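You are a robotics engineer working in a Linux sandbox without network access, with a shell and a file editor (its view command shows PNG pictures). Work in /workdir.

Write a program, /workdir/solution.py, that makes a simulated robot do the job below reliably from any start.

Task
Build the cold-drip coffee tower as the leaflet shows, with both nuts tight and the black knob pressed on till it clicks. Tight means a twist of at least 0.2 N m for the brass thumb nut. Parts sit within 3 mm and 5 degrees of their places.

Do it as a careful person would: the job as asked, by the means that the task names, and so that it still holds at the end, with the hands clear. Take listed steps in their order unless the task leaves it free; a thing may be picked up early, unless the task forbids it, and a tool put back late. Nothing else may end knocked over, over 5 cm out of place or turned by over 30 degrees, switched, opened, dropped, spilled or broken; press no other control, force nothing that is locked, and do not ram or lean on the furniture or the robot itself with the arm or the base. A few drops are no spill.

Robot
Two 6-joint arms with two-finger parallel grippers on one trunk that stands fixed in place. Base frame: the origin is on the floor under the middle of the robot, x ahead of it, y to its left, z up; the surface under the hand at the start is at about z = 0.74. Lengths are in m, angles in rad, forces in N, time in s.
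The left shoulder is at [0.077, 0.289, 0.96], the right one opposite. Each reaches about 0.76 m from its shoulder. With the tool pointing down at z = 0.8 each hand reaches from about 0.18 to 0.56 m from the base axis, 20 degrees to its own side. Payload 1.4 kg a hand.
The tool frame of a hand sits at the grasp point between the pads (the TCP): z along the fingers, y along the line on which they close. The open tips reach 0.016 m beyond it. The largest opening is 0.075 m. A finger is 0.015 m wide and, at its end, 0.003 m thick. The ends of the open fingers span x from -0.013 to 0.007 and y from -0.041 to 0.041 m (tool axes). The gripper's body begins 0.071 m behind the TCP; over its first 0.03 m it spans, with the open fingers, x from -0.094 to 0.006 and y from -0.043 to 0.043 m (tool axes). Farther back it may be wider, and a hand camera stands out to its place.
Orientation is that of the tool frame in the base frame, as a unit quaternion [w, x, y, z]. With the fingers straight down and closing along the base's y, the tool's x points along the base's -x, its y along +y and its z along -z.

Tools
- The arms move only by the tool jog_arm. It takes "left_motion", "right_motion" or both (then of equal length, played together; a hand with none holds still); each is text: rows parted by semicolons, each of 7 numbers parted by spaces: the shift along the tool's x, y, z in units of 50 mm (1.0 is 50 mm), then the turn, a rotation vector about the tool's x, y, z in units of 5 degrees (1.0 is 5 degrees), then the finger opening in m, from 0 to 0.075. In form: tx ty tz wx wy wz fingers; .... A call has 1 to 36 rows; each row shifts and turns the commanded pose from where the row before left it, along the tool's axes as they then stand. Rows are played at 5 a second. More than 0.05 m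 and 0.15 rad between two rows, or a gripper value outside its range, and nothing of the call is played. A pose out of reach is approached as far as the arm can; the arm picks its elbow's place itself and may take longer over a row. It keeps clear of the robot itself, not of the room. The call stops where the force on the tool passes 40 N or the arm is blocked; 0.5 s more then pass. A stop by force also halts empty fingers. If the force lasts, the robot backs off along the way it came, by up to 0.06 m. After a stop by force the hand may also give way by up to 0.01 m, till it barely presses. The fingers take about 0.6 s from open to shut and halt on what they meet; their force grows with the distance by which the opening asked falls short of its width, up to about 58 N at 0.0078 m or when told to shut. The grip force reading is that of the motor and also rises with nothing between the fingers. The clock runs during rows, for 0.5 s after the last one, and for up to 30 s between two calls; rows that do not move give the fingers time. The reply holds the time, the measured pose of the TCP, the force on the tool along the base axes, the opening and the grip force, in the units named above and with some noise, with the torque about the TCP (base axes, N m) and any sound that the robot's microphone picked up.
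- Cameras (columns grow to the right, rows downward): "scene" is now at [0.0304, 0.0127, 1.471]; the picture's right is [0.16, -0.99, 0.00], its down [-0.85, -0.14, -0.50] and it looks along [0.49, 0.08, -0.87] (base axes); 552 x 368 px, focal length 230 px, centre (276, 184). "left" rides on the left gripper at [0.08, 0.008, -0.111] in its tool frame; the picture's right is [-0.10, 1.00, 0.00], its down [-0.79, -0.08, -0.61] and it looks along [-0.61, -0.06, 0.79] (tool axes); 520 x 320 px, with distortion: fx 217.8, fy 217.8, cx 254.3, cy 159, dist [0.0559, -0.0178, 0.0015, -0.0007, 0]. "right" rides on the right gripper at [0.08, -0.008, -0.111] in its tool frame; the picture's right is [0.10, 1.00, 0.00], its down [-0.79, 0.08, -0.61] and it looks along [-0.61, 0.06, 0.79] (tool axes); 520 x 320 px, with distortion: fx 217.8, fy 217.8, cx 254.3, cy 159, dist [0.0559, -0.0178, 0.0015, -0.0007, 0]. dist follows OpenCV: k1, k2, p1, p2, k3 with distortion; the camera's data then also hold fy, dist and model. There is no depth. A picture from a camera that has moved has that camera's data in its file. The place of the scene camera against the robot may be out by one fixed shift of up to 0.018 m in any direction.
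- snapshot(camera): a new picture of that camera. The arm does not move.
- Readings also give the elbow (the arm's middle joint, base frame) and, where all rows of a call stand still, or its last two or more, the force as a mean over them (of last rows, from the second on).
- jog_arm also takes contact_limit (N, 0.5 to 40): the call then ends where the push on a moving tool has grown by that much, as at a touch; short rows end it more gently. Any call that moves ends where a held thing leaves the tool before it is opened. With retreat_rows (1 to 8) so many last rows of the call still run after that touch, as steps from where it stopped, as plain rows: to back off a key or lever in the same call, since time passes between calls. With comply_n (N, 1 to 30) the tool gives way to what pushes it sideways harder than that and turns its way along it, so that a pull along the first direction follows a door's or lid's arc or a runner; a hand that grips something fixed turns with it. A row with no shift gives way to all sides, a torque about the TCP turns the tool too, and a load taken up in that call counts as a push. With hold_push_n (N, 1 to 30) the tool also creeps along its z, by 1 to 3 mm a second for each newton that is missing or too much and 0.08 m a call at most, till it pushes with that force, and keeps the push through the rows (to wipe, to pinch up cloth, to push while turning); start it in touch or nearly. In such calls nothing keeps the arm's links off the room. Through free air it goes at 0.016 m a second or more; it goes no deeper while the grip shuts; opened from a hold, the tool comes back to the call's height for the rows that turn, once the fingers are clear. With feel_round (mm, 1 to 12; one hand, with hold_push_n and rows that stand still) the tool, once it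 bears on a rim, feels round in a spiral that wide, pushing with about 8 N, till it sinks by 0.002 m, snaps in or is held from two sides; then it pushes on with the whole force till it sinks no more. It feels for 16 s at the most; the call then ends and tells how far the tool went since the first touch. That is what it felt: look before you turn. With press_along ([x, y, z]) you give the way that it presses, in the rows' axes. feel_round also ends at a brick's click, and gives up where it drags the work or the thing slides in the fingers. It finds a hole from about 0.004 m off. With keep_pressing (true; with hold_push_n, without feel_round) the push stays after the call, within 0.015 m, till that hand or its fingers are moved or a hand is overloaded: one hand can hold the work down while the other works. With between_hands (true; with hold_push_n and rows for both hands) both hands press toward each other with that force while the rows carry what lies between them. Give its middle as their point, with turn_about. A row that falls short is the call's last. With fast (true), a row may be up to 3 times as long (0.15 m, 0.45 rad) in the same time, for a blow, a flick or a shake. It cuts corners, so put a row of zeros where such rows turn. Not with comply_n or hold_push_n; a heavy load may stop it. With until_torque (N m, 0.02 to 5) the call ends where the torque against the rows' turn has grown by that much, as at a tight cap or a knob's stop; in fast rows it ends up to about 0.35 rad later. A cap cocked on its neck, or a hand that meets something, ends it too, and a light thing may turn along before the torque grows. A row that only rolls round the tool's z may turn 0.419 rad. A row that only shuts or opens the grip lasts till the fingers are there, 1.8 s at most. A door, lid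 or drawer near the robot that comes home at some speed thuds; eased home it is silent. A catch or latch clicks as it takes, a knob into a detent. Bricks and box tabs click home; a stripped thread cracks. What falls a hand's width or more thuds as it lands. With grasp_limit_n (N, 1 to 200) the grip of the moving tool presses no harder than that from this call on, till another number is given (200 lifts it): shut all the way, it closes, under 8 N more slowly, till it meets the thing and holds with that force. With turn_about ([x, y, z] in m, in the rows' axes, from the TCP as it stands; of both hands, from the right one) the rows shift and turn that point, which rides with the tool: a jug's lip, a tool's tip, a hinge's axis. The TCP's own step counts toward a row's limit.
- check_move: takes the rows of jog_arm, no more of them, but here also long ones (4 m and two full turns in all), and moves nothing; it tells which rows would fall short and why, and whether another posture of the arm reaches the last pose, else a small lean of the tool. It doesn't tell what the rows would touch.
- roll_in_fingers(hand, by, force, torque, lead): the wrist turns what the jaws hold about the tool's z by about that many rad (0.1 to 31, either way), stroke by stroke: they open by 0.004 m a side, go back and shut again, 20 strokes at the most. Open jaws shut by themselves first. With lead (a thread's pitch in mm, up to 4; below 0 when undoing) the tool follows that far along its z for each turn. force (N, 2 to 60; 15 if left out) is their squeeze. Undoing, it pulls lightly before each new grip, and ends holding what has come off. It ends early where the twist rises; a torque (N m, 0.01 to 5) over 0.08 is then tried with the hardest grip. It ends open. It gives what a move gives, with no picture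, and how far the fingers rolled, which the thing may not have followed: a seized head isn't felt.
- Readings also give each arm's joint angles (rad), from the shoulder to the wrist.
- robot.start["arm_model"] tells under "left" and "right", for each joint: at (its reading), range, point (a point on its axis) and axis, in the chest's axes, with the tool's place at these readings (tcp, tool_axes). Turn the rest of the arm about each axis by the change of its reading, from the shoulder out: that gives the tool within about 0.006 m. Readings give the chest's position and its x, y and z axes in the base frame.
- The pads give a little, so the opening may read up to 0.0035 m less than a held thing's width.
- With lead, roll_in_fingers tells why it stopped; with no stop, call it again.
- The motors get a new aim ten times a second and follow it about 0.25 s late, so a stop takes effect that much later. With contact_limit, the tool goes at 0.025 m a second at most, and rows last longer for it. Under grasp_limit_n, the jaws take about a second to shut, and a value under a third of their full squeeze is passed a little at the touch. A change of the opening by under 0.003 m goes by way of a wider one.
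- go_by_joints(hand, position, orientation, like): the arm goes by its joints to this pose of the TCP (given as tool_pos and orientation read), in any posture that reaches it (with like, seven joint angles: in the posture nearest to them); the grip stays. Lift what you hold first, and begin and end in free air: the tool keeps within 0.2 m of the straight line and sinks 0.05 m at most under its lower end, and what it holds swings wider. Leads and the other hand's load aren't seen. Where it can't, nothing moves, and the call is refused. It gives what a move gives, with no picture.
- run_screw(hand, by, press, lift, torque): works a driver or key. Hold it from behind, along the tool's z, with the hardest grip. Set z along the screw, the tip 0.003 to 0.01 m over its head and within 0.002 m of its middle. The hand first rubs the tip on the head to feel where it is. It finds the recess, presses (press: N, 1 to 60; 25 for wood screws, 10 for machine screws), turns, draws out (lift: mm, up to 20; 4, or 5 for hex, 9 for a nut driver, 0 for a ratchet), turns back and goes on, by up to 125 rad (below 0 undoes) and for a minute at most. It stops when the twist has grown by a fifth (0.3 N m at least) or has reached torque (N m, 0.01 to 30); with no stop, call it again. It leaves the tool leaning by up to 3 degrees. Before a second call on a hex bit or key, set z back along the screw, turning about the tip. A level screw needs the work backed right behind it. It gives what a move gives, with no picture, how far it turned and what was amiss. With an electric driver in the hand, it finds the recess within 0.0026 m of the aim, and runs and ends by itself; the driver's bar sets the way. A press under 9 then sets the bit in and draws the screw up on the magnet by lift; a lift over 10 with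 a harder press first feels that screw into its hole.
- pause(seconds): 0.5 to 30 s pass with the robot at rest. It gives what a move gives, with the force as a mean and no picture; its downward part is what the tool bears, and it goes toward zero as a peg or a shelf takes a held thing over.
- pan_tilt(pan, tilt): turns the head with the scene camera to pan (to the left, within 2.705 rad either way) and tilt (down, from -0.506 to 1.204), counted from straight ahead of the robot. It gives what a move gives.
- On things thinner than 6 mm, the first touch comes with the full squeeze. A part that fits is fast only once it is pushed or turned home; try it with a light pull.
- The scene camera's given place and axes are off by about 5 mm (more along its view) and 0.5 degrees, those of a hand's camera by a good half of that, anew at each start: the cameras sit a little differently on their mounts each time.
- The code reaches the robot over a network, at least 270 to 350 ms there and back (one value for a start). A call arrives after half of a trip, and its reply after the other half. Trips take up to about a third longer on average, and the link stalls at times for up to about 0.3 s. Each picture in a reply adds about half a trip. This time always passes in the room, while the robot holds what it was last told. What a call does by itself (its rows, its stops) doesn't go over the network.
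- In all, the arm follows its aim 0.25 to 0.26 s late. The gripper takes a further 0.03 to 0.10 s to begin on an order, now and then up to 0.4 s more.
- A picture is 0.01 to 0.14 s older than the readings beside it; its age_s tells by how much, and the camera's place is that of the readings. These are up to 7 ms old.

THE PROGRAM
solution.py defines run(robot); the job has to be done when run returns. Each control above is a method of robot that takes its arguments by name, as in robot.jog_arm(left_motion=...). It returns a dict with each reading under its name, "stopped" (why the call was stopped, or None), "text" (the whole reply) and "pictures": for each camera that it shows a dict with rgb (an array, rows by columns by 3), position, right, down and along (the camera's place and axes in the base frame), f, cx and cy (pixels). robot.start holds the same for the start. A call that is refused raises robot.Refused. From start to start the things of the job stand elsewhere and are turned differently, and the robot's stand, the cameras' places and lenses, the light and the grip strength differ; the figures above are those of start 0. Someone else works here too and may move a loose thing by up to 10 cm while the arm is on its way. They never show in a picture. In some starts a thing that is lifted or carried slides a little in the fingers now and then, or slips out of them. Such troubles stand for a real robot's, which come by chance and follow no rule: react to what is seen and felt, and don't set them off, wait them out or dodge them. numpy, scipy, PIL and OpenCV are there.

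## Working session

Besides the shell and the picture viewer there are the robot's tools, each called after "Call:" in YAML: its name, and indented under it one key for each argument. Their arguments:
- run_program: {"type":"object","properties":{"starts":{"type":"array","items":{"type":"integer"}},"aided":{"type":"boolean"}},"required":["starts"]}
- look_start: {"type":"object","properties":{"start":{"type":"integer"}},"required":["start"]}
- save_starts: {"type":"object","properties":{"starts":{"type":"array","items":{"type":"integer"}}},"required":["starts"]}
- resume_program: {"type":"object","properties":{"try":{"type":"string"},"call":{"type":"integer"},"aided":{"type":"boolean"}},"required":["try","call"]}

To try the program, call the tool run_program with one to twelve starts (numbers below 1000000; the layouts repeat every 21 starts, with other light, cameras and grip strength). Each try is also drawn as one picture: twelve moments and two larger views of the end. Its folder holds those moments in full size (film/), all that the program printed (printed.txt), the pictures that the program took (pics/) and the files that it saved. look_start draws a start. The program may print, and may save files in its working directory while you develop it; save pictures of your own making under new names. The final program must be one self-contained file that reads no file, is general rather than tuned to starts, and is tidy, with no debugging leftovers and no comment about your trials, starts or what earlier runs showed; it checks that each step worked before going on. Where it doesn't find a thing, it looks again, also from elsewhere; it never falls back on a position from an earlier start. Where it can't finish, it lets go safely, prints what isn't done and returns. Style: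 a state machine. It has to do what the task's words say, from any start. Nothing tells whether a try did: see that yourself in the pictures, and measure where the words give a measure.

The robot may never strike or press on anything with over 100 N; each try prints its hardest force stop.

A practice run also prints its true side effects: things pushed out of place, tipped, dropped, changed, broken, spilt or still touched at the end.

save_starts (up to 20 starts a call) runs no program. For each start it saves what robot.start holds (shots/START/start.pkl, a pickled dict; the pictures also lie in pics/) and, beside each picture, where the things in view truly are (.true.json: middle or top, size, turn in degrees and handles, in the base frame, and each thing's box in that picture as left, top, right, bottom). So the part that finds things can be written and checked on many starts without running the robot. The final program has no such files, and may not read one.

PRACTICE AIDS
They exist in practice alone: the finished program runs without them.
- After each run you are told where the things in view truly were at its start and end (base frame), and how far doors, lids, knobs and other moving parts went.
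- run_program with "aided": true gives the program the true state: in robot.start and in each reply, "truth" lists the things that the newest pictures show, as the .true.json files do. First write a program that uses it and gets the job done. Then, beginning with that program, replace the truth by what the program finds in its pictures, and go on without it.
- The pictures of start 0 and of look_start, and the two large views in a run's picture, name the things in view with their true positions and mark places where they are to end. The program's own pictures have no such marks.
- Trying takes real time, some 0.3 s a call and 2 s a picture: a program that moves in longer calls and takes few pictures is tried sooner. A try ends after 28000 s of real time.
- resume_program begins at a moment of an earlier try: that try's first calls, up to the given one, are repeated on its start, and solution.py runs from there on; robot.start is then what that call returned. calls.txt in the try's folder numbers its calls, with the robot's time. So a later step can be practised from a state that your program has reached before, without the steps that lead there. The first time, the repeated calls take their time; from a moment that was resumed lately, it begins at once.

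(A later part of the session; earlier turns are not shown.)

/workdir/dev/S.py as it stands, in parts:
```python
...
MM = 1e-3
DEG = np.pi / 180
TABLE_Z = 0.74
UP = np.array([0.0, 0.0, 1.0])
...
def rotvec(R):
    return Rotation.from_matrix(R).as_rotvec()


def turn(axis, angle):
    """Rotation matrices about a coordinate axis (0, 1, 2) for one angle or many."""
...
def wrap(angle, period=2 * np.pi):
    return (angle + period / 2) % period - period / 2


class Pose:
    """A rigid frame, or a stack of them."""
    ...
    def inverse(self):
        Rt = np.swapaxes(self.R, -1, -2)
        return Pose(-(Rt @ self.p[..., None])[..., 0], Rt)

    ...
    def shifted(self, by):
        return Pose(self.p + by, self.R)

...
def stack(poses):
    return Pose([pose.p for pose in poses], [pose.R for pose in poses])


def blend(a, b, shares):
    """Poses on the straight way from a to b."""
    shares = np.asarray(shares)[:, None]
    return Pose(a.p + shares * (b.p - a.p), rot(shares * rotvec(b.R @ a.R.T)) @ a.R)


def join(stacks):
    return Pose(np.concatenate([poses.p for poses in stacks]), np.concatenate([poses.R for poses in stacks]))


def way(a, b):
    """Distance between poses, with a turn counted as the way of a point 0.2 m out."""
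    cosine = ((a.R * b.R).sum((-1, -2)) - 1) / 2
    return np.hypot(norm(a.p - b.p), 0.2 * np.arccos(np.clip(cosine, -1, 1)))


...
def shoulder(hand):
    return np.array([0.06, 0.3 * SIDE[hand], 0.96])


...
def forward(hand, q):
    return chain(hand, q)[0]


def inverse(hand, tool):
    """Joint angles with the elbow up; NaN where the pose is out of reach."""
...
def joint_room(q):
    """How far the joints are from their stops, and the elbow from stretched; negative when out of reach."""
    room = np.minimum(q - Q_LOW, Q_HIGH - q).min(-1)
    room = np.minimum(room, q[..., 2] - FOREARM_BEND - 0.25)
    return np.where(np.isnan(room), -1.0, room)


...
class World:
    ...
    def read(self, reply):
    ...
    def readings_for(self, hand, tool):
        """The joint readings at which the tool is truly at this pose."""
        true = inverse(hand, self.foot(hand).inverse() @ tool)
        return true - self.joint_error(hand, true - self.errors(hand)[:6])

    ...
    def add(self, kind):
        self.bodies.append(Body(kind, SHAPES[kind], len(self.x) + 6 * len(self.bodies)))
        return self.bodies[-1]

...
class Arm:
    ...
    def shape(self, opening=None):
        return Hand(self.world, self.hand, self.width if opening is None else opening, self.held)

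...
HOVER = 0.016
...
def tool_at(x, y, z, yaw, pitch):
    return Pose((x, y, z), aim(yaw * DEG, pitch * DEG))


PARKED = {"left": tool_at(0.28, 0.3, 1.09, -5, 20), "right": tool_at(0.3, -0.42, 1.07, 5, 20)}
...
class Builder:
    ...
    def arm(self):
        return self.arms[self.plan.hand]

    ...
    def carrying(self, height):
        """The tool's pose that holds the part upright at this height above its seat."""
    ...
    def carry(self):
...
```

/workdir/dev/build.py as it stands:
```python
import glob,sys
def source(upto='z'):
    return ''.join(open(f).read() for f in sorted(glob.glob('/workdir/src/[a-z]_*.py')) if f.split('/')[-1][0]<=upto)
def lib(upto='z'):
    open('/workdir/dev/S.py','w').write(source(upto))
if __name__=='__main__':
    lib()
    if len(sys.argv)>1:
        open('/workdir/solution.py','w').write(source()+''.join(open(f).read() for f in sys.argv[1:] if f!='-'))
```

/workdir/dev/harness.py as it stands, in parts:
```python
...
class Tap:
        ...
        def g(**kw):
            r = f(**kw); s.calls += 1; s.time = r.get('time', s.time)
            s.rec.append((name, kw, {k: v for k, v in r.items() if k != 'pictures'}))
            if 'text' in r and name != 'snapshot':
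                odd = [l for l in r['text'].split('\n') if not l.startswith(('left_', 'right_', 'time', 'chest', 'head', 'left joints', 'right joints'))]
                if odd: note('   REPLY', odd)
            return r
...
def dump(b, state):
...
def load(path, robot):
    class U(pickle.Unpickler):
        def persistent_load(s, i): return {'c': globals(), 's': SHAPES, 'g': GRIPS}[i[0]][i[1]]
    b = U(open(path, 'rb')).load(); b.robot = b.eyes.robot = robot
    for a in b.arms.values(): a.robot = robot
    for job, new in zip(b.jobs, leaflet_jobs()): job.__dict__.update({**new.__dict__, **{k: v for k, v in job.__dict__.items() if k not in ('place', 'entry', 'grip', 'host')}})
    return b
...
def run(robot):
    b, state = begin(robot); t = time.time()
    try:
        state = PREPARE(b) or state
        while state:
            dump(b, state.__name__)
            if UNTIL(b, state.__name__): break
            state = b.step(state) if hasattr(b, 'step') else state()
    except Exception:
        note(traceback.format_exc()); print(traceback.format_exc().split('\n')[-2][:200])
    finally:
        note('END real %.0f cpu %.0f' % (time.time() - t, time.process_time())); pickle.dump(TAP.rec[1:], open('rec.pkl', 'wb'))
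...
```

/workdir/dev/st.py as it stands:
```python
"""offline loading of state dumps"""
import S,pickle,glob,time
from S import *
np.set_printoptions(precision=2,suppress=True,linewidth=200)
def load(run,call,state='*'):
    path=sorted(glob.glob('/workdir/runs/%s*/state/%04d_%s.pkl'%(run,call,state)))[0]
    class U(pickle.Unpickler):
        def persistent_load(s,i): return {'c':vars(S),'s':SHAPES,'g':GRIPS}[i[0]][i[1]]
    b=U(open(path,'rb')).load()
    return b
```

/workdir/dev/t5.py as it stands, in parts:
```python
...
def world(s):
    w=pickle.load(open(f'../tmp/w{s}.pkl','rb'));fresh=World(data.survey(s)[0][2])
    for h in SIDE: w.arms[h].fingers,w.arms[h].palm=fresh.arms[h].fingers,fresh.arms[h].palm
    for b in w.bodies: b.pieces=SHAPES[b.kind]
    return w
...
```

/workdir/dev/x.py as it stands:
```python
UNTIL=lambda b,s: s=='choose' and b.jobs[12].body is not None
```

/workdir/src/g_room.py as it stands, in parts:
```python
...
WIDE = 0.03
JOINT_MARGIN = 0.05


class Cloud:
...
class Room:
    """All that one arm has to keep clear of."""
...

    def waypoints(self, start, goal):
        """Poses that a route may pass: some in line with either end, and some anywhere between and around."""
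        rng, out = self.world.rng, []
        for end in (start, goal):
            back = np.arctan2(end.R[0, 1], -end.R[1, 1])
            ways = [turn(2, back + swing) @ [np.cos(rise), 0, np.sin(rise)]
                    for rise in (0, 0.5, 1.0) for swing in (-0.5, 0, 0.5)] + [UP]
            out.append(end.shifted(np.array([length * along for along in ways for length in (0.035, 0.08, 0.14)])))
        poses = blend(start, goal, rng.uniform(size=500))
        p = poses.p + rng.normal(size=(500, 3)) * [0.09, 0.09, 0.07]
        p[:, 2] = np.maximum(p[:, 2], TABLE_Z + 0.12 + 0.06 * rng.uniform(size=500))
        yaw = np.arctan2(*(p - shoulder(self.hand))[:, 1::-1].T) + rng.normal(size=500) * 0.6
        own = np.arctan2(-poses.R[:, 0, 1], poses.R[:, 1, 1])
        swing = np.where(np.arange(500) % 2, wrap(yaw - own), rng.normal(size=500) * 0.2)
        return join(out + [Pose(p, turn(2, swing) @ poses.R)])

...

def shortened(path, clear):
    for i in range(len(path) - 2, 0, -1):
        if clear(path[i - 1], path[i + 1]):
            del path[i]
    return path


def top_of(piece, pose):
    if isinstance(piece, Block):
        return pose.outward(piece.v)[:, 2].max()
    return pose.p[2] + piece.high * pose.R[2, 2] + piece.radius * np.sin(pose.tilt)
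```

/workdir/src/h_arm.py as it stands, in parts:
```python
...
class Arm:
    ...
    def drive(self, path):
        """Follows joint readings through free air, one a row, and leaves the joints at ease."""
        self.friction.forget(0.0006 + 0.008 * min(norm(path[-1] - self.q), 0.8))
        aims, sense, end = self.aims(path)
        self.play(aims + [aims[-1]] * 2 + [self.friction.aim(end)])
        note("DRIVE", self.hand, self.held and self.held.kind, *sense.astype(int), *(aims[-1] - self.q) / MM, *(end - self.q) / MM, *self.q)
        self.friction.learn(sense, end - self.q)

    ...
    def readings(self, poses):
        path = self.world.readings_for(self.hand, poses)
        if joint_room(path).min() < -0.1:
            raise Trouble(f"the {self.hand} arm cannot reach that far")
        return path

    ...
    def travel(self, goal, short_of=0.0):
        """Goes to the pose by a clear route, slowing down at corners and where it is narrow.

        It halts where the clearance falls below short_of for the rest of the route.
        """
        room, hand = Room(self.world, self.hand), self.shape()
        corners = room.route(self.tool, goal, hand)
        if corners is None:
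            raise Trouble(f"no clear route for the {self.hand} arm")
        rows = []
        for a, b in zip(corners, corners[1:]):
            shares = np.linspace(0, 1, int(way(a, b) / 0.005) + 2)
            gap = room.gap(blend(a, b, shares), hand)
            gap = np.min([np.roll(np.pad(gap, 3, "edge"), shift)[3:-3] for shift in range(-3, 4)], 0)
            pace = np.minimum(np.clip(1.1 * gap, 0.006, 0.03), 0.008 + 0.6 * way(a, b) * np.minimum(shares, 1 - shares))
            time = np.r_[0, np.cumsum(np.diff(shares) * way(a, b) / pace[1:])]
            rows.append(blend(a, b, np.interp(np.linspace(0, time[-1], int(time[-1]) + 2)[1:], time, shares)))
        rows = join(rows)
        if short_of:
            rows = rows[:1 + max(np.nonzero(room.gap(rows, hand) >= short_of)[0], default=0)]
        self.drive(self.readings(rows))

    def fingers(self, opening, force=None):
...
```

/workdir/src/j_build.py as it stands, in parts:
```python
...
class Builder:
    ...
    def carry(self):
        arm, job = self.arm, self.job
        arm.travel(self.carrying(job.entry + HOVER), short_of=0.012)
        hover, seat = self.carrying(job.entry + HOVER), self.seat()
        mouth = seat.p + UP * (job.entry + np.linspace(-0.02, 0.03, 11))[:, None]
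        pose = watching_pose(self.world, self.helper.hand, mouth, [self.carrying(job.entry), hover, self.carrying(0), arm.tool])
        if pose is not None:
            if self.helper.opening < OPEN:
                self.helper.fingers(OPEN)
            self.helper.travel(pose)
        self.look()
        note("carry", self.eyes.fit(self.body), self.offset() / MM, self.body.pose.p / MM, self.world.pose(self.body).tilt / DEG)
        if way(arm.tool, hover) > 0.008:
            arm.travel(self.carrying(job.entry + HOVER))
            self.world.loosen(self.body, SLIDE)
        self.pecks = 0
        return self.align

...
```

```bash
cd /workdir; python3 - <<'E'
s=open('src/g_room.py').read()
a=s.index('    def waypoints(self');b=s.index('def shortened')
s=s[:a]+'''    def waypoints(self, start, goal, count):
        """Poses anywhere between and around two ends."""
        rng = self.world.rng
        poses = blend(start, goal, np.clip(rng.uniform(-0.2, 1.2, count), 0, 1))
        p = poses.p + rng.normal(size=(count, 3)) * [0.09, 0.09, 0.07]
        p[:, 2] = np.maximum(p[:, 2], TABLE_Z + 0.1 + 0.1 * rng.uniform(size=count))
        yaw = np.arctan2(*(p - shoulder(self.hand))[:, 1::-1].T) + rng.normal(size=count) * 0.6
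        own = np.arctan2(-poses.R[:, 0, 1], poses.R[:, 1, 1])
        swing = np.where(np.arange(count) % 2, wrap(yaw - own), rng.normal(size=count) * 0.2)
        return Pose(p, turn(2, swing) @ poses.R)

    def route(self, start, goal, hand):
        """Poses from start to goal with straight, clear ways between them, or None."""
        ends = stack([start, goal])
        self.joint_margin = np.clip(joint_room(self.world.readings_for(self.hand, ends)).min() - 0.02, -0.05, JOINT_MARGIN)
        end_gap = self.gap(ends, hand)
        if end_gap[1] < 0:
            return None
        for margin, share, neck in ((0.02, 0.75, 0), (0.014, 0.55, 0.15), (0.007, 0.2, 0.2), (0.004, 0.1, 0.25)):
            def spare(poses):
                need = [min(share * gap, gap - MM) + 0.1 * np.maximum(way(poses, end) - neck, 0)
                        for gap, end in zip(end_gap, (start, goal))]
                return self.gap(poses, hand) - np.minimum(np.maximum(np.minimum(*need), -0.9), margin)

            def clear(a, b):
                return spare(blend(a, b, np.linspace(0, 1, int(way(a, b) / 0.008) + 2))).min() >= 0

            if clear(start, goal):
                return [start, goal]
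            outs, between = [exits(end, spare) for end in (start, goal)], self.waypoints(start, goal, 400)
            nodes = join([ends, *outs, between[self.gap(between, hand) >= margin][:150]])
            length, free = way(nodes[:, None], nodes[None, :]), self.gap(nodes, hand) >= margin
            cost = np.where(np.outer(free, free) | (length < 0.07), length + 0.8 * length ** 2 + 0.03, np.inf)
            owner = np.repeat([-1, 0, 1], [2, len(outs[0].p), len(outs[1].p)])
            for end in (0, 1):
                own = np.nonzero(owner == end)[0]
                cost[end, own] = cost[own, end] = length[end, own] + 0.01
            path = cheapest_clear_path(cost, lambda i, j: clear(nodes[i], nodes[j]))
            if path:
                return shortened([nodes[i] for i in path], clear)
        return None


def exits(end, spare):
    """Poses that are reached from this one by going straight up or back."""
    back = np.cross(end.R[:, 1], -UP)
    ways = np.array([UP] + [turn(2, swing) @ (np.cos(rise) * back + np.sin(rise) * UP)
                            for rise in (0, 0.5, 1.0) for swing in (-0.5, 0, 0.5)])
    steps = np.arange(1, 21)
    poses = end.shifted((ways[:, None] * 0.01 * steps[:, None]).reshape(-1, 3))
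    reached = np.minimum.accumulate(spare(poses).reshape(len(ways), -1), 1) >= 0
    return poses[(reached & np.isin(steps, (3, 7, 11, 15, 20))).ravel()]


def cheapest_clear_path(cost, clear):
    """Nodes from the first to the second, testing only the edges that a cheapest path would use."""
    passed = set()
    for _ in range(150):
        total, before = dijkstra(cost, indices=0, return_predecessors=True)
        if np.isinf(total[1]):
            break
        path = [1]
        while path[0]:
            path.insert(0, before[path[0]])
        for i, j in sorted(set(zip(path, path[1:])) - passed, key=lambda edge: -cost[edge]):
            if not clear(i, j):
                for node in (i, j):
                    cost[node, 2:] += 0.012
                    cost[2:, node] += 0.012
                cost[i, j] = cost[j, i] = np.inf
                break
            passed.add((i, j))
        else:
            return path
    return None


'''+s[b:]
open('src/g_room.py','w').write(s)
E
cd dev; python3 build.py harness.py x.py; cat > t6.py <<'E'
from st import *
for run,call in (('017_start22',57),('017_start23',24),('017_start24',25)):
  b=load(run,call,'carry')
  w=b.world;arm=b.arm;job=b.job
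  for k in range(3):
    room,hand=Room(w,arm.hand),arm.shape()
    goal=b.carrying(job.entry+HOVER);t=time.time()
    r=room.route(arm.tool,goal,hand)
    print('%.1f'%(time.time()-t),r and [p.p for p in r], r and np.array([room.gap(blend(p,q,np.linspace(0,1,30)),hand).min()/MM for p,q in zip(r,r[1:])]))
E
python3 t6.py
```

```text
4.3 [array([ 0.36, -0.16,  0.82]), array([ 0.31, -0.11,  0.91]), array([0.32, 0.11, 0.92]), array([0.37, 0.07, 0.83])] [6.29 6.14 3.26]
3.8 [array([ 0.36, -0.16,  0.82]), array([ 0.31, -0.01,  0.93]), array([0.32, 0.11, 0.92]), array([0.37, 0.07, 0.83])] [3.72 8.77 3.26]
2.5 [array([ 0.36, -0.16,  0.82]), array([ 0.29, -0.05,  0.93]), array([0.32, 0.11, 0.92]), array([0.34, 0.1 , 0.89]), array([0.37, 0.07, 0.83])] [13.08  9.98  3.26  3.79]
0.6 [array([0.28, 0.09, 0.78]), array([0.31, 0.08, 0.93]), array([0.39, 0.07, 0.8 ])] [15.97  3.5 ]
0.6 [array([0.28, 0.09, 0.78]), array([0.31, 0.08, 0.93]), array([0.39, 0.07, 0.8 ])] [15.97  3.5 ]
0.6 [array([0.28, 0.09, 0.78]), array([0.29, 0.09, 0.9 ]), array([0.33, 0.07, 0.89]), array([0.39, 0.07, 0.8 ])] [16.61  2.    3.5 ]
0.6 [array([0.32, 0.05, 0.78]), array([0.36, 0.08, 0.93]), array([0.44, 0.08, 0.8 ])] [17.5  3.5]
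0.6 [array([0.32, 0.05, 0.78]), array([0.36, 0.08, 0.93]), array([0.44, 0.08, 0.8 ])] [17.5  3.5]
0.6 [array([0.32, 0.05, 0.78]), array([0.36, 0.08, 0.93]), array([0.44, 0.08, 0.8 ])] [17.5  3.5]
```

```bash
cd /workdir; python3 - <<'E'
s=open('src/g_room.py').read()
a=s.index('    def route(self');b=s.index('def top_of')
s=s[:a]+'''    def route(self, start, goal, hand):
        """Poses from start to goal with straight ways between them that are as clear as can be, or None."""
        ends = stack([start, goal])
        self.joint_margin = np.clip(joint_room(self.world.readings_for(self.hand, ends)).min() - 0.02, -0.05, JOINT_MARGIN)
        end_gap = np.maximum(self.gap(ends, hand), -0.02)
        if end_gap[1] < -MM:
            return None

        def risk(poses):
            gap = self.gap(poses, hand)
            need = np.minimum(*[min(own - 2 * MM, MM) + 0.02 * way(poses, end) for own, end in zip(end_gap, ends)])
            cost = np.maximum((0.024 / (np.maximum(gap, 0) + 0.002)) ** 2, 1) + 1e5 * np.maximum(-gap, 0)
            return np.where(gap >= np.minimum(need, 0.004), cost, np.inf)

        def toll(a, b):
            return CORNER + way(a, b) * risk(blend(a, b, np.linspace(0, 1, int(way(a, b) / 0.008) + 2))).mean()

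        direct = toll(start, goal)
        if direct < 2 * CORNER + 1.5 * way(start, goal):
            return [start, goal]
        (first, first_toll), (last, last_toll) = exits(start, risk), exits(goal, risk)
        for count in (300, 900):
            between = self.waypoints(start, goal, count)
            nodes = join([ends, first, last, between[risk(between) < 1.5][:count // 3]])
            length, own = way(nodes[:, None], nodes[None, :]), risk(nodes)
            guess = CORNER + length * (1.3 + 0.8 * length) * (1 + 0.25 * (own + own[:, None] - 2))
            known = np.full(guess.shape, np.nan)
            known[:2] = np.inf
            known[0, 1:2 + len(first_toll)] = [direct, *first_toll]
            known[1, 2 + len(first_toll):2 + len(first_toll) + len(last_toll)] = last_toll
            known[:, :2] = known[:2].T.copy()
            known[0, 1] = direct
            path = cheapest_path(guess, known, lambda i, j: toll(nodes[i], nodes[j]))
            if path:
                return shortened([nodes[i] for i in path], toll)
        return None


def exits(end, risk):
    """Poses that are reached from this one by going straight up or back, and the toll of going there."""
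    back = np.cross(end.R[:, 1], -UP)
    ways = np.array([UP] + [turn(2, swing) @ (np.cos(rise) * back + np.sin(rise) * UP)
                            for rise in (0, 0.5, 0.9, 1.25) for swing in (-0.5, 0, 0.5)])
    steps = np.arange(1, 26)
    poses = end.shifted((ways[:, None] * 0.008 * steps[:, None]).reshape(-1, 3))
    toll = CORNER + 0.008 * np.cumsum(risk(poses).reshape(len(ways), -1), 1)
    keep = (np.isfinite(toll) & np.isin(steps, (3, 7, 12, 18, 25))).ravel()
    return poses[keep], toll.ravel()[keep]


def cheapest_path(guess, known, toll):
    """Nodes from the first to the second, working out the toll only of edges that look promising."""
    for left in range(120, -1, -1):
        cost = np.where(np.isnan(known), guess if left else np.inf, known)
        total, before = dijkstra(cost, indices=0, return_predecessors=True)
        if np.isinf(total[1]):
            return None
        path = [1]
        while path[0]:
            path.insert(0, before[path[0]])
        untried = [edge for edge in zip(path, path[1:]) if np.isnan(known[edge])]
        if not untried:
            return path
        for i, j in untried:
            known[i, j] = known[j, i] = toll(i, j)
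            for node in (i, j) if known[i, j] > guess[i, j] else ():
                guess[node] += 0.015
                guess[:, node] += 0.015


def shortened(path, toll):
    for i in range(len(path) - 2, 0, -1):
        if toll(path[i - 1], path[i + 1]) <= toll(path[i - 1], path[i]) + toll(path[i], path[i + 1]):
            del path[i]
    return path


'''+s[b:]
s=s.replace("JOINT_MARGIN = 0.05\n","JOINT_MARGIN = 0.05\nCORNER = 0.04\n")
open('src/g_room.py','w').write(s)
E
cd dev; python3 build.py harness.py x.py; python3 t6.py
```

```text
4.7 None None
4.5 None None
4.6 None None
1.3 [array([0.28, 0.09, 0.78]), array([0.28, 0.09, 0.85]), array([0.35, 0.07, 0.84]), array([0.39, 0.07, 0.8 ])] [13.12  3.    3.5 ]
1.5 [array([0.28, 0.09, 0.78]), array([0.3 , 0.08, 0.91]), array([0.39, 0.07, 0.8 ])] [16.39  3.5 ]
1.5 [array([0.28, 0.09, 0.78]), array([0.3 , 0.08, 0.91]), array([0.39, 0.07, 0.8 ])] [16.39  3.5 ]
1.4 [array([0.32, 0.05, 0.78]), array([0.35, 0.08, 0.91]), array([0.44, 0.08, 0.8 ])] [17.62  3.5 ]
1.4 [array([0.32, 0.05, 0.78]), array([0.32, 0.07, 0.9 ]), array([0.42, 0.08, 0.82]), array([0.44, 0.08, 0.8 ])] [17.62  3.5   4.  ]
1.5 [array([0.32, 0.05, 0.78]), array([0.35, 0.08, 0.91]), array([0.44, 0.08, 0.8 ])] [17.62  3.5 ]
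```

```bash
cd /workdir/dev; cat > t7.py <<'E'
from st import *
b=load('017_start22',57,'carry')
w=b.world;arm=b.arm;job=b.job
room,hand=Room(w,arm.hand),arm.shape()
goal=b.carrying(job.entry+HOVER)
_e=S.exits
def ex(end,risk):
    p,t=_e(end,risk);print(len(t));print(np.c_[p.p-end.p,t,room.gap(p,hand)/MM][::3]);return p,t
S.exits=ex
_c=S.cheapest_path
def cp(g,k,toll):
    def t(i,j):
        r=toll(i,j);print((int(i),int(j),round(float(g[i,j]),2),round(float(r),2)),end='');return r
    print(g.shape);return _c(g,k,t)
S.cheapest_path=cp
r=room.route(arm.tool,goal,hand)
E
python3 t7.py | cut -c1-1500
```

```text
52
[[ 0.    0.    0.02  0.06 30.  ]
 [ 0.    0.    0.14  0.18 30.  ]
 [-0.02 -0.02  0.    0.06 27.99]
 [-0.01 -0.05  0.    0.1  27.99]
 [-0.05 -0.19  0.    0.24 26.11]
 [-0.01 -0.02  0.01  0.06 30.  ]
 [-0.   -0.02  0.01  0.06 30.  ]
 [-0.03 -0.12  0.07  0.18 30.  ]
 [-0.03 -0.01  0.04  0.1  30.  ]
 [-0.01 -0.01  0.02  0.06 30.  ]
 [-0.06 -0.07  0.11  0.18 30.  ]
 [-0.01 -0.03  0.04  0.1  30.  ]
 [-0.03 -0.12  0.16  0.24 30.  ]
 [-0.03 -0.01  0.09  0.14 30.  ]
 [-0.01 -0.01  0.02  0.06 30.  ]
 [-0.03 -0.03  0.14  0.18 30.  ]
 [-0.   -0.02  0.05  0.1  30.  ]
 [-0.01 -0.06  0.19  0.24 30.  ]]
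28
[[ 0.    0.    0.02  0.24  6.37]
 [ 0.    0.    0.14  0.59 23.6 ]
 [-0.02  0.    0.    0.12  8.32]
 [-0.02  0.    0.01  0.1  11.42]
 [-0.03  0.02  0.04  0.28  5.86]
 [-0.01  0.    0.02  0.19  9.12]
 [-0.03  0.03  0.14  0.42 11.74]
 [-0.03  0.01  0.09  0.29 27.33]
 [-0.02 -0.01  0.05  0.24 15.96]
 [-0.06 -0.02  0.19  0.45 30.  ]]
(182, 182)
(2, 67, 0.58, inf)(39, 67, 0.6, inf)(25, 67, 0.62, inf)(44, 67, 0.63, inf)(49, 67, 0.65, inf)(15, 62, 0.65, inf)(2, 68, 0.65, inf)(7, 67, 0.67, inf)(29, 62, 0.67, inf)(39, 68, 0.67, inf)(34, 67, 0.69, inf)(25, 62, 0.69, inf)(17, 173, 0.17, 0.14)(173, 68, 0.51, inf)(173, 65, 0.53, inf)(17, 67, 0.71, inf)(44, 62, 0.71, inf)(49, 68, 0.71, inf)(15, 67, 0.73, inf)(3, 154, 0.19, 0.15)(154, 65, 0.48, inf)(154, 59, 0.52, inf)(154, 62, 0.54, inf)(173, 64, 0.59, inf)(8, 67, 0.75, inf)(154, 68, 0.55, inf)(2, 62, 0.74, inf)(3, 75, 0.53, inf)(7, 65, 0.73, inf)(20, 98, 0.19, 0.15)(98, 59, 0.56, inf)(98, 64, 0.57, inf)(98, 68, 0.58, inf)(29, 67, 0.76, inf)(39, 62, 0.76, inf)(40, 74, 0.64, inf)(98, 65, 0.6, inf)(173, 59, 0.63, inf)(20, 75, 0.59, inf)(44, 78, 0.65, inf)(25, 68, 0.76, inf)(10, 67, 0.78, inf)(154, 74, 0.51, inf)(34, 62, 0.78, inf)(98, 63, 0.65, inf)(49, 65, 0.77, inf)(45, 75, 0.58, inf)(3, 78, 0.63, inf)(17, 68, 0.78, inf)(15, 59, 0.8, inf)(20, 67, 0.81, inf)(2, 74, 0.71, inf)(154, 64, 0.62, inf)(7, 62, 0.8, inf)(26, 75, 0.6, inf)(173, 63, 0.68, inf)(39, 65, 0.79, inf)(29, 78, 0.69, inf)(40, 70, 0.64, inf)(70, 73, 0.13, 0.12)(8, 68, 0.8, inf)(25, 59, 0.83, inf)(50, 75, 0.62, inf)(44, 74, 0.73, inf)(10, 62, 0.83, inf)(98, 73, 0.65, inf)(16, 67, 0.81, inf)(34, 65, 0.81, inf)(49, 78, 0.71, inf)(26, 116, 0.51, inf)(116, 63, 0.32, inf)(4, 76, 0.54, inf)(3, 70, 0.66, inf)(15, 68, 0.83, inf)(17, 62, 0.84, inf)(2, 64, 0.84, inf)(7, 59, 0.85,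 inf)(173, 73, 0.68, inf)(45, 74, 0.72, inf)(
(2, 199, 0.27, 0.2)(199, 67, 0.3, inf)(199, 68, 0.34, inf)(199, 62, 0.37, inf)(2, 236, 0.18, 0.14)(236, 67, 0.42, inf)(2, 67, 0.61, inf)(199, 65, 0.39, inf)(236, 62, 0.48, inf)(39, 297, 0.15, 0.12)(297, 67, 0.47, inf)(236, 68, 0.48, inf)(199, 64, 0.43, inf)(39, 67, 0.64, inf)(297, 62, 0.52, inf)(44, 323, 0.13, 0.11)(323, 67, 0.53, inf)(199, 59, 0.46, inf)(297, 68, 0.53, inf)(25, 67, 0.68, inf)(323, 62, 0.56, inf)(44, 359, 0.31, 0.21)(359, 68, 0.36, inf)(359, 64, 0.39, inf)(359, 65, 0.39, inf)(359, 63, 0.44, inf)(359, 59, 0.45, inf)(359, 62, 0.47, inf)(44, 67, 0.69, inf)(236, 65, 0.54, inf)(199, 63, 0.51, inf)(49, 67, 0.71, inf)(323, 68, 0.59, inf)(359, 73, 0.47, inf)(15, 67, 0.73, inf)(199, 74, 0.43, inf)(236, 59, 0.59, inf)(2, 62, 0.73, inf)(297, 65, 0.58, inf)(34, 347, 0.25, 0.19)(347, 68, 0.47, inf)(347, 64, 0.5, inf)(347, 62, 0.53, inf)(347, 59, 0.55, inf)(29, 75, 0.56, inf)(7, 67, 0.75, inf)(3, 121, 0.21, 0.16)(121, 78, 0.37, inf)(121, 74, 0.42, inf)(121, 68, 0.53, inf)(347, 65, 0.54, inf)(39, 75, 0.58, inf)(199, 73, 0.53, inf)(3, 309, 0.17, 0.13)(309, 78, 0.43, inf)(309, 74, 0.49, inf)(309, 62, 0.59, inf)(34, 67, 0.77, inf)(3, 270, 0.3, 0.22)(270, 64, 0.43, inf)(270, 63, 0.46, inf)(270, 68, 0.46, inf)(270, 78, 0.37, inf)(270, 74, 0.41, inf)(121, 65, 0.55, inf)(3, 75, 0.56, inf)(297, 59, 0.65, inf)(236, 64, 0.63, inf)(17, 67, 0.79, inf)(25, 62, 0.78, inf)(270, 73, 0.5, inf)(359, 61, 0.56, inf)(323, 65, 0.66, inf)(309, 68, 0.61, inf)(44, 75, 0.61, inf)(121, 70, 0.45, inf)
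```

```bash
cd /workdir; python3 - <<'E'
s=open('src/g_room.py').read()
s=s.replace('''        for count in (300, 900):
            between = self.waypoints(start, goal, count)
            nodes = join([ends, first, last, between[risk(between) < 1.5][:count // 3]])
            length, own = way(nodes[:, None], nodes[None, :]), risk(nodes)
            guess = CORNER + length * (1.3 + 0.8 * length) * (1 + 0.25 * (own + own[:, None] - 2))
''','''        for count in (700, 2000):
            between = self.waypoints(start, goal, count)
            nodes = join([ends, first, last, between[risk(between) < 1.5][:count // 2]])
            length, own = way(nodes[:, None], nodes[None, :]), risk(nodes)
            near = length <= np.sort(length[:, -len(length) // 3:], 1)[:, 8:9]
            guess = np.where(near | near.T, CORNER + 1.3 * length * (1 + 0.25 * (own + own[:, None] - 2)), np.inf)
''')
s=s.replace('''def shortened(path, toll):
    for i in range(len(path) - 2, 0, -1):
        if toll(path[i - 1], path[i + 1]) <= toll(path[i - 1], path[i]) + toll(path[i], path[i + 1]):
            del path[i]
    return path
''','''def shortened(path, toll):
    """The cheapest way through some of the path's poses."""
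    best = [(0, path[:1])]
    for pose in path[1:]:
        best.append(min(((cost + toll(ahead[-1], pose), ahead + [pose]) for cost, ahead in best), key=lambda x: x[0]))
    return best[-1][1]
''')
s=s.replace("p[:, 2] = np.maximum(p[:, 2], TABLE_Z + 0.1 + 0.1 * rng.uniform(size=count))","p[:, 2] = np.maximum(p[:, 2], TABLE_Z + 0.1 + 0.3 * rng.uniform(size=count) ** 2)")
open('src/g_room.py','w').write(s)
E
cd dev; python3 build.py harness.py x.py; python3 t6.py
```

```text
2.1 [array([ 0.36, -0.16,  0.82]), array([ 0.34, -0.07,  0.89]), array([ 0.27, -0.01,  0.94]), array([0.34, 0.08, 0.92]), array([0.37, 0.07, 0.83])] [27.99 11.39 21.01  6.37]
1.5 [array([ 0.36, -0.16,  0.82]), array([ 0.31, -0.12,  0.92]), array([0.23, 0.04, 0.96]), array([0.34, 0.08, 0.92]), array([0.37, 0.07, 0.83])] [22.62 26.47 27.33  6.37]
1.8 [array([ 0.36, -0.16,  0.82]), array([ 0.32, -0.08,  0.93]), array([ 0.27, -0.02,  0.92]), array([0.34, 0.08, 0.92]), array([0.37, 0.07, 0.83])] [22.43 25.99 18.1   6.37]
2.1 [array([0.28, 0.09, 0.78]), array([0.3 , 0.08, 0.91]), array([0.39, 0.07, 0.8 ])] [16.39  3.5 ]
1.7 [array([0.28, 0.09, 0.78]), array([0.35, 0.06, 0.98]), array([0.41, 0.07, 0.97]), array([0.46, 0.06, 0.86]), array([0.39, 0.07, 0.8 ])] [15.31 19.65 13.42  3.  ]
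1.7 [array([0.28, 0.09, 0.78]), array([0.33, 0.08, 0.97]), array([0.46, 0.07, 0.98]), array([0.48, 0.06, 0.87]), array([0.39, 0.07, 0.8 ])] [22.05 14.63 16.46  3.  ]
1.9 [array([0.32, 0.05, 0.78]), array([0.32, 0.05, 0.92]), array([0.47, 0.1 , 0.98]), array([0.51, 0.09, 0.85]), array([0.44, 0.08, 0.8 ])] [17.62 15.38 18.99  2.5 ]
1.7 [array([0.32, 0.05, 0.78]), array([0.37, 0.07, 0.99]), array([0.47, 0.08, 0.95]), array([0.53, 0.09, 0.84]), array([0.44, 0.08, 0.8 ])] [17.3  13.03 14.15  3.  ]
2.1 [array([0.32, 0.05, 0.78]), array([0.35, 0.08, 0.91]), array([0.44, 0.08, 0.8 ])] [17.62  3.5 ]
```

```bash
cd /workdir; python3 - <<'E'
s=open('src/g_room.py').read()
s=s.replace('''            near = length <= np.sort(length[:, -len(length) // 3:], 1)[:, 8:9]
            guess = np.where(near | near.T, CORNER + 1.3 * length * (1 + 0.25 * (own + own[:, None] - 2)), np.inf)
''','''            guess = CORNER + 1.2 * length * (1 + 0.25 * (own + own[:, None] - 2))
''')
s=s.replace("path = cheapest_path(guess, known,","path = cheapest_path(length, guess, known,")
s=s.replace("def cheapest_path(guess, known, toll):","def cheapest_path(length, guess, known, toll):")
s=s.replace('''            for node in (i, j) if known[i, j] > guess[i, j] else ():
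                guess[node] += 0.015
                guess[:, node] += 0.015
''','''            if known[i, j] > guess[i, j]:
                alike = np.exp(-(length[i, :, None] + length[j]) / 0.1)
                guess += 0.15 * length ** 2 * np.isinf(known[i, j]) + min(known[i, j] - guess[i, j], 0.3) * (alike + alike.T)
''')
open('src/g_room.py','w').write(s)
E
cd dev; python3 build.py harness.py x.py; python3 t6.py
```

```text
1.1 [array([ 0.36, -0.16,  0.82]), array([ 0.34, -0.16,  0.87]), array([ 0.27, -0.01,  0.94]), array([0.32, 0.08, 0.97]), array([0.37, 0.07, 0.83])] [27.99  8.89 29.29  6.37]
1.0 [array([ 0.36, -0.16,  0.82]), array([ 0.29, -0.03,  1.06]), array([0.32, 0.08, 0.97]), array([0.37, 0.07, 0.83])] [26.22 18.87  6.37]
1.0 [array([ 0.36, -0.16,  0.82]), array([ 0.28, -0.03,  1.09]), array([0.31, 0.05, 1.02]), array([0.37, 0.07, 0.83])] [24.02 27.49  6.37]
0.7 [array([0.28, 0.09, 0.78]), array([0.32, 0.07, 0.99]), array([0.39, 0.07, 0.8 ])] [20.54  3.5 ]
0.8 [array([0.28, 0.09, 0.78]), array([0.28, 0.09, 0.93]), array([0.44, 0.06, 0.99]), array([0.46, 0.06, 0.86]), array([0.39, 0.07, 0.8 ])] [22.05 16.59 25.06  3.  ]
0.9 [array([0.28, 0.09, 0.78]), array([0.26, 0.15, 0.97]), array([0.42, 0.17, 1.04]), array([0.47, 0.06, 0.84]), array([0.39, 0.07, 0.8 ])] [20.92 26.18  5.75  3.  ]
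0.7 [array([0.32, 0.05, 0.78]), array([0.31, 0.08, 0.96]), array([0.44, 0.08, 0.8 ])] [17.62  3.5 ]
0.7 [array([0.32, 0.05, 0.78]), array([0.38, 0.08, 0.99]), array([0.44, 0.08, 0.8 ])] [17.53  4.  ]
0.7 [array([0.32, 0.05, 0.78]), array([0.31, 0.08, 0.96]), array([0.44, 0.08, 0.8 ])] [17.62  3.5 ]
```

```bash
cd /workdir; python3 - <<'E'
s=open('src/g_room.py').read()
s=s.replace("CORNER = 0.04","CORNER = 0.06")
open('src/g_room.py','w').write(s)
s=open('src/h_arm.py').read()
s=s.replace('''        It halts where the clearance falls below short_of for the rest of the route.
''','''        It halts where the clearance falls below short_of for good, and gives the poses that are left.
''')
s=s.replace('''        if short_of:
            rows = rows[:1 + max(np.nonzero(room.gap(rows, hand) >= short_of)[0], default=0)]
        self.drive(self.readings(rows))
''','''        last = max(np.nonzero(room.gap(rows, hand) >= short_of)[0], default=0) if short_of else len(rows.p) - 1
        self.drive(self.readings(rows[:last + 1]))
        return rows[last:]
''')
open('src/h_arm.py','w').write(s)
s=open('src/j_build.py').read()
s=s.replace("        arm.travel(self.carrying(job.entry + HOVER), short_of=0.012)\n","        rest = arm.travel(self.carrying(job.entry + HOVER), short_of=0.012)\n")
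s=s.replace("[self.carrying(job.entry), hover, self.carrying(0), arm.tool])","[self.carrying(job.entry), self.carrying(0), *rest[::len(rest.p) // 3 + 1]])")
open('src/j_build.py','w').write(s)
E
cd dev; python3 build.py harness.py x.py
```

```text
(no output)
```

Call:
run_program:
  starts: [22,23,25,28]
  aided: true

```text
start 22: the program ran to its end; ended at 220 s after 91 calls; force stops 0; side effects: none; picture: runs/018_start22/film.png
truly, at the start (base frame, m): tower base middle [0.366, 0.067, 0.857], turned -101.0 degrees; cork mat middle [0.235, 0.088, 0.745], turned -81.0 degrees; glass carafe middle [0.354, -0.156, 0.769], turned -77.0 degrees; white funnel lid middle [0.238, -0.046, 0.747], turned -79.0 degrees; wooden pillar middle [0.489, -0.069, 0.793], turned -81.0 degrees; wooden pillar middle [0.496, -0.117, 0.793], turned -81.0 degrees; wooden pillar middle [0.536, -0.062, 0.793], turned -81.0 degrees; wooden pillar middle [0.544, -0.109, 0.793], turned -81.0 degrees; tower shelf middle [0.483, 0.073, 0.745], turned -94.0 degrees; black collar middle [0.25, 0.182, 0.748], turned 81.0 degrees; tower shelf middle [0.502, 0.266, 0.745], turned -73.0 degrees; black collar middle [0.215, 0.28, 0.748], turned 39.0 degrees; amber grounds cylinder middle [0.373, 0.257, 0.773], turned -168.0 degrees; ceramic filter disc middle [0.294, 0.251, 0.761], turned 180.0 degrees; steel drip dish middle [0.223, 0.376, 0.747], turned -90.0 degrees; blue water flask middle [0.394, 0.372, 0.779], turned -97.0 degrees
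truly, at the end (base frame, m): tower base middle [0.366, 0.067, 0.857], turned -101.0 degrees; cork mat middle [0.366, 0.068, 0.763], turned -2.0 degrees; glass carafe middle [0.365, 0.068, 0.797], turned -136.0 degrees; white funnel lid middle [0.238, -0.046, 0.747], turned -79.0 degrees; wooden pillar middle [0.489, -0.069, 0.793], turned -81.0 degrees; wooden pillar middle [0.496, -0.117, 0.793], turned -81.0 degrees; wooden pillar middle [0.536, -0.062, 0.793], turned -81.0 degrees; wooden pillar middle [0.544, -0.109, 0.793], turned -81.0 degrees; tower shelf middle [0.483, 0.073, 0.745], turned -94.0 degrees; black collar middle [0.25, 0.182, 0.748], turned 81.0 degrees; tower shelf middle [0.502, 0.266, 0.745], turned -73.0 degrees; amber grounds cylinder middle [0.373, 0.257, 0.773], turned -168.0 degrees; brass valve needle middle [0.526, -0.149, 0.808], turned -81.0 degrees; wooden flask lid middle [0.237, -0.13, 0.746], turned -91.0 degrees; brass thumb nut middle [0.432, -0.191, 0.746], turned 12.0 degrees; brass thumb nut middle [0.31, -0.077, 0.746], turned 7.0 degrees
<run_path>.Trouble: the fingers did not close on the part

start 23: the program ran to its end; ended at 70 s after 28 calls; force stops 0; side effects: ct mat is still touched; picture: runs/018_start23/film.png
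truly, at the start (base frame, m): tower base middle [0.382, 0.078, 0.857], turned -95.0 degrees; cork mat middle [0.272, 0.096, 0.745], turned -72.0 degrees; glass carafe middle [0.384, -0.104, 0.769], turned -91.0 degrees; white funnel lid middle [0.269, -0.02, 0.747], turned -88.0 degrees; wooden pillar middle [0.478, -0.097, 0.793], turned -71.0 degrees; wooden pillar middle [0.494, -0.143, 0.793], turned -71.0 degrees; wooden pillar middle [0.523, -0.082, 0.793], turned -71.0 degrees; wooden pillar middle [0.539, -0.127, 0.793], turned -71.0 degrees; tower shelf middle [0.528, 0.055, 0.745], turned -78.0 degrees; black collar middle [0.216, 0.179, 0.748], turned -96.0 degrees; tower shelf middle [0.508, 0.244, 0.745], turned -70.0 degrees; black collar middle [0.215, 0.248, 0.748], turned -93.0 degrees; amber grounds cylinder middle [0.348, 0.275, 0.773], turned 58.0 degrees; ceramic filter disc middle [0.466, 0.387, 0.761], turned -107.0 degrees; steel drip dish middle [0.217, 0.336, 0.747], turned 90.0 degrees; blue water flask middle [0.291, 0.384, 0.779], turned -92.0 degrees
truly, at the end (base frame, m): tower base middle [0.382, 0.078, 0.857], turned -95.0 degrees; cork mat middle [0.382, 0.079, 0.931], turned -30.0 degrees; glass carafe middle [0.384, -0.104, 0.769], turned -91.0 degrees; white funnel lid middle [0.269, -0.02, 0.747], turned -88.0 degrees; wooden pillar middle [0.478, -0.097, 0.793], turned -71.0 degrees; wooden pillar middle [0.494, -0.143, 0.793], turned -71.0 degrees; wooden pillar middle [0.523, -0.082, 0.793], turned -71.0 degrees; wooden pillar middle [0.539, -0.127, 0.793], turned -71.0 degrees; tower shelf middle [0.528, 0.055, 0.745], turned -78.0 degrees; black collar middle [0.216, 0.179, 0.748], turned -96.0 degrees; tower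 shelf middle [0.508, 0.244, 0.745], turned -70.0 degrees; black collar middle [0.215, 0.248, 0.748], turned -93.0 degrees; amber grounds cylinder middle [0.348, 0.275, 0.773], turned 58.0 degrees; ceramic filter disc middle [0.466, 0.387, 0.761], turned -107.0 degrees; steel drip dish middle [0.217, 0.336, 0.747], turned 90.0 degrees; blue water flask middle [0.291, 0.384, 0.779], turned -92.0 degrees
<run_path>.Trouble: no clear route for the left arm

start 25: the program ran to its end; ended at 70 s after 29 calls; force stops 0; side effects: ct mat is still touched; picture: runs/018_start25/film.png
truly, at the start (base frame, m): tower base middle [0.446, 0.099, 0.857], turned -86.0 degrees; cork mat middle [0.293, 0.05, 0.745], turned -128.0 degrees; glass carafe middle [0.386, -0.054, 0.769], turned 7.0 degrees; white funnel lid middle [0.287, -0.05, 0.747], turned -92.0 degrees; wooden pillar middle [0.527, -0.093, 0.793], turned -90.0 degrees; wooden pillar middle [0.527, -0.141, 0.793], turned -90.0 degrees; wooden pillar middle [0.575, -0.093, 0.793], turned -90.0 degrees; wooden pillar middle [0.575, -0.141, 0.793], turned -90.0 degrees; tower shelf middle [0.552, 0.034, 0.745], turned -92.0 degrees; black collar middle [0.3, 0.161, 0.748], turned -44.0 degrees; tower shelf middle [0.576, 0.209, 0.745], turned -83.0 degrees; black collar middle [0.282, 0.359, 0.748], turned 138.0 degrees; amber grounds cylinder middle [0.414, 0.354, 0.773], turned -14.0 degrees; ceramic filter disc middle [0.453, 0.244, 0.761], turned 2.0 degrees; steel drip dish middle [0.539, 0.345, 0.747], turned 56.0 degrees; blue water flask middle [0.348, 0.261, 0.779], turned -108.0 degrees
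truly, at the end (base frame, m): tower base middle [0.446, 0.099, 0.857], turned -86.0 degrees; cork mat middle [0.364, 0.094, 0.885], turned -75.0 degrees; glass carafe middle [0.386, -0.054, 0.769], turned 7.0 degrees; white funnel lid middle [0.287, -0.05, 0.747], turned -92.0 degrees; wooden pillar middle [0.527, -0.093, 0.793], turned -90.0 degrees; wooden pillar middle [0.527, -0.141, 0.793], turned -90.0 degrees; wooden pillar middle [0.575, -0.093, 0.793], turned -90.0 degrees; wooden pillar middle [0.575, -0.141, 0.793], turned -90.0 degrees; tower shelf middle [0.552, 0.034, 0.745], turned -92.0 degrees; black collar middle [0.3, 0.161, 0.748], turned -44.0 degrees; tower shelf middle [0.576, 0.209, 0.745], turned -83.0 degrees; black collar middle [0.282, 0.359, 0.748], turned 138.0 degrees; amber grounds cylinder middle [0.414, 0.354, 0.773], turned -14.0 degrees; ceramic filter disc middle [0.453, 0.244, 0.761], turned 2.0 degrees; steel drip dish middle [0.539, 0.345, 0.747], turned 56.0 degrees; blue water flask middle [0.348, 0.261, 0.779], turned -108.0 degrees
<run_path>.Trouble: no clear route for the left arm

start 28: the program ran to its end; ended at 65 s after 28 calls; force stops 0; side effects: ct mat is still touched; picture: runs/018_start28/film.png
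truly, at the start (base frame, m): tower base middle [0.435, 0.132, 0.857], turned -93.0 degrees; cork mat middle [0.298, 0.106, 0.745], turned -116.0 degrees; glass carafe middle [0.401, -0.039, 0.769], turned -102.0 degrees; white funnel lid middle [0.269, 0.007, 0.747], turned 116.0 degrees; wooden pillar middle [0.482, -0.013, 0.793], turned -84.0 degrees; wooden pillar middle [0.487, -0.061, 0.793], turned -84.0 degrees; wooden pillar middle [0.53, -0.008, 0.793], turned -84.0 degrees; wooden pillar middle [0.535, -0.056, 0.793], turned -84.0 degrees; tower shelf middle [0.539, 0.141, 0.745], turned -91.0 degrees; black collar middle [0.272, 0.214, 0.748], turned -91.0 degrees; tower shelf middle [0.557, 0.346, 0.745], turned 85.0 degrees; black collar middle [0.322, 0.28, 0.748], turned -90.0 degrees; amber grounds cylinder middle [0.437, 0.29, 0.773], turned -52.0 degrees; ceramic filter disc middle [0.475, 0.429, 0.761], turned 6.0 degrees; steel drip dish middle [0.3, 0.4, 0.747], turned 152.0 degrees; blue water flask middle [0.386, 0.387, 0.779], turned -82.0 degrees
truly, at the end (base frame, m): tower base middle [0.435, 0.132, 0.857], turned -93.0 degrees; cork mat middle [0.343, 0.133, 0.837], turned -82.0 degrees; glass carafe middle [0.401, -0.039, 0.769], turned -102.0 degrees; white funnel lid middle [0.269, 0.007, 0.747], turned 116.0 degrees; wooden pillar middle [0.482, -0.013, 0.793], turned -84.0 degrees; wooden pillar middle [0.487, -0.061, 0.793], turned -84.0 degrees; wooden pillar middle [0.53, -0.008, 0.793], turned -84.0 degrees; wooden pillar middle [0.535, -0.056, 0.793], turned -84.0 degrees; tower shelf middle [0.539, 0.141, 0.745], turned -91.0 degrees; black collar middle [0.272, 0.214, 0.748], turned -91.0 degrees; tower shelf middle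 [0.557, 0.346, 0.745], turned 85.0 degrees; black collar middle [0.322, 0.28, 0.748], turned -90.0 degrees; amber grounds cylinder middle [0.437, 0.29, 0.773], turned -52.0 degrees; ceramic filter disc middle [0.475, 0.429, 0.761], turned 6.0 degrees; steel drip dish middle [0.3, 0.4, 0.747], turned 152.0 degrees; blue water flask middle [0.386, 0.387, 0.779], turned -82.0 degrees
<run_path>.Trouble: no clear route for the left arm
```

```bash
cd /workdir; sed -i "s/        note(traceback.format_exc()); print/        dump(b, 'failed'); note(traceback.format_exc()); print/" dev/harness.py; for r in runs/018_start2{2,3,5,8}; do echo $r; grep -v '^  ' $r/log.txt | tail -n 22 | cut -c1-160; done; cd dev; python3 show.py 018_start22 84-91
```

```text
runs/018_start22
66 163 align 0.59 [-0.1  1.9  4.1] 0.61 [ 0.  10.6  0.  -2.2  5.   0. ] [0.4 0.4 0.4]
67 165 align 0.59 [-0.1  2.   4.1] 0.63 [ 0.  10.6  0.  -1.9  5.1  0. ] [0.4 0.4 0.4]
68 167 align 0.59 [-0.1  2.5  4.2] 0.69 [ 0.  11.   0.  -0.7  6.5  0. ] [0.4 0.4 0.4]
69 168 align 0.59 [-0.   2.4  4.2] 0.72 [ 0.  10.8  0.  -0.6  5.8  0. ] [0.4 0.4 0.4]
71 172 enter [-0.3  0.3  0.3] [-1.3 -1.9  1.3]
72 174 press [-0.2  0.1  0.6] [0.1 0.3 1.3]
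76 179 CHECK carafe 0.55 [0.2 0.  0.8] 0.23 [0.3 0.2 0.2]
76 179 PLAN funnel lid left 15 0.60 3.30 -90.00 -11.54
83 209    REPLY ["left hand out of reach, approached as far as the arm can: row 7 (row 7: the arm would meet the robot's body; short by 0.009 m and 0.0 rad)"]
84 209 approach 0.88 [ 1.  -4.1 19.5]
85 210    REPLY ["left hand out of reach, approached as far as the arm can: row 1 (row 1: the arm would meet the robot's body; short by 0.008 m and 0.017 rad)"]
85 210 grasp miss [ -1.6   4.1 -45.1]
86 212 grasp miss [  3.6  -6.9 -25. ]
87 214 grasp miss [  4.3  -8.  -21.4]
88 215 grasp miss [  4.2  -7.7 -17.5]
89 217 grasp miss [  3.3  -5.8 -16.3]
91 220    REPLY ["left hand out of reach, approached as far as the arm can: row 1 (row 1: the arm would meet the robot's body; short by 0.009 m and 0.017 rad)"]
91 220 width 75.00 0.1 [ 0.  -0.   0.3]
91 220 Traceback (most recent call last):
<run_path>.Trouble: the fingers did not close on the part

91 220 END real 285 cpu 31
runs/018_start23
13 27 PLAN cork mat left 15 0.20 5.10 -48.00 -5.96
20 47 approach 0.72 [-1.  -1.6  0.1]
21 50 grasp miss [ 0.2  1.  -2.2]
22 52 grasp miss [ 0.2  0.2 -0.9]
23 54 width 58.90 16.6 [ 0.  -0.2 -0. ]
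28 69 carry 0.60 [ -0.2   0.6 168. ] [ 3.7 -0.1 20.9] 1.33
28 69 Traceback (most recent call last):
<run_path>.Trouble: no clear route for the left arm

28 69 END real 88 cpu 13
runs/018_start25
13 27 PLAN cork mat left 15 0.20 6.40 -48.00 4.40
20 46 approach 0.71 [-0.5 -0.5  2.3]
21 49 grasp miss [-0.3 -0.7 -1.6]
22 51 grasp miss [-2.1  1.6 -1.4]
23 53 grasp miss [ 1.  -0.4  0.5]
24 55 width 58.10 16.5 [-0.1 -0.3  0.1]
29 69 amiss needle 0.14
29 69 carry 0.62 [-82.2  -5.1 123. ] [ 2.7 -0.1 18.9] 3.50
29 69 Traceback (most recent call last):
<run_path>.Trouble: no clear route for the left arm

29 69 END real 91 cpu 13
runs/018_start28
13 26 PLAN cork mat left 15 0.20 5.10 -36.00 -2.10
20 44 approach 0.77 [-0.5 -1.6  0.1]
21 48 grasp miss [ 0.8 -0.6 -1.3]
22 49 grasp miss [-1.3  0.4 -0.3]
23 52 width 58.10 17.4 [-0.  -0.2  0.1]
28 64 carry 0.69 [-92.6   1.1  74.6] [ 5.5 -0.  19.3] 2.25
28 64 Traceback (most recent call last):
<run_path>.Trouble: no clear route for the left arm

28 64 END real 83 cpu 12
```

View /workdir/tmp/a.png

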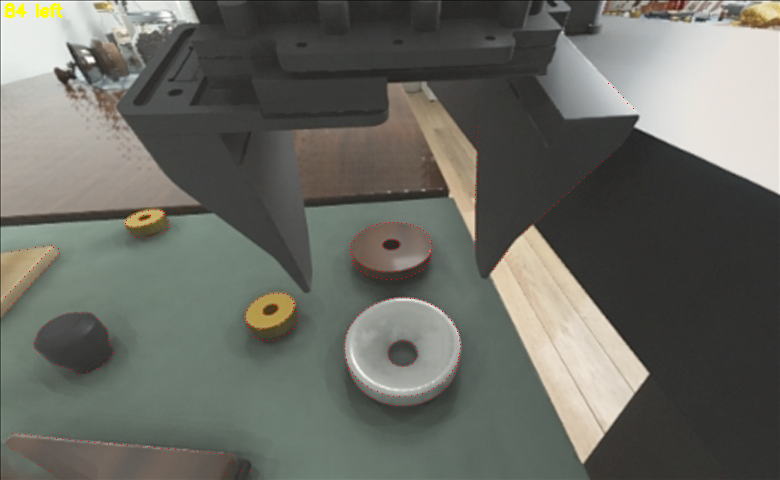

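```bash
cd /workdir/dev; cat > x.py <<'E'
RESUME=('018_start23',24,'carry')
def scan(b):
    try: b.carry()
    except Trouble: dump(b,'failed')
    out=[];t=time.time()
    hand='right';arm=b.arms[hand];b.arms['left'].travel(PARKED['left']);arm.travel(tool_at(0.36,-0.1,0.95,0,15))
    for y in (-0.25,-0.05,0.1):
      for z in (0.76,0.81,0.87):
        for yaw in (-60,0,45,90,120):
          for pitch in (0,20,45):
            P=[tool_at(x,y,z,yaw,pitch) for x in np.arange(0.36,0.145,-0.006)][:36]
            before=forward(hand,arm.command);rows=[]
            for pose in P:
                step=before.inverse()@pose;before=pose
                rows.append(" ".join(f"{x:.6f}" for x in (*step.p/0.05,*rotvec(step.R)/(5*DEG),0.075)))
            try: r=b.robot.r.check_move(right_motion=";".join(rows))['text']
            except Exception as e: r='EXC '+str(e)
            out.append((y,z,yaw,pitch,r))
    pickle.dump(out,open('scan.pkl','wb'))
PREPARE=lambda b: (lambda: scan(b))
E
python3 build.py harness.py x.py
```

```text
(no output)
```

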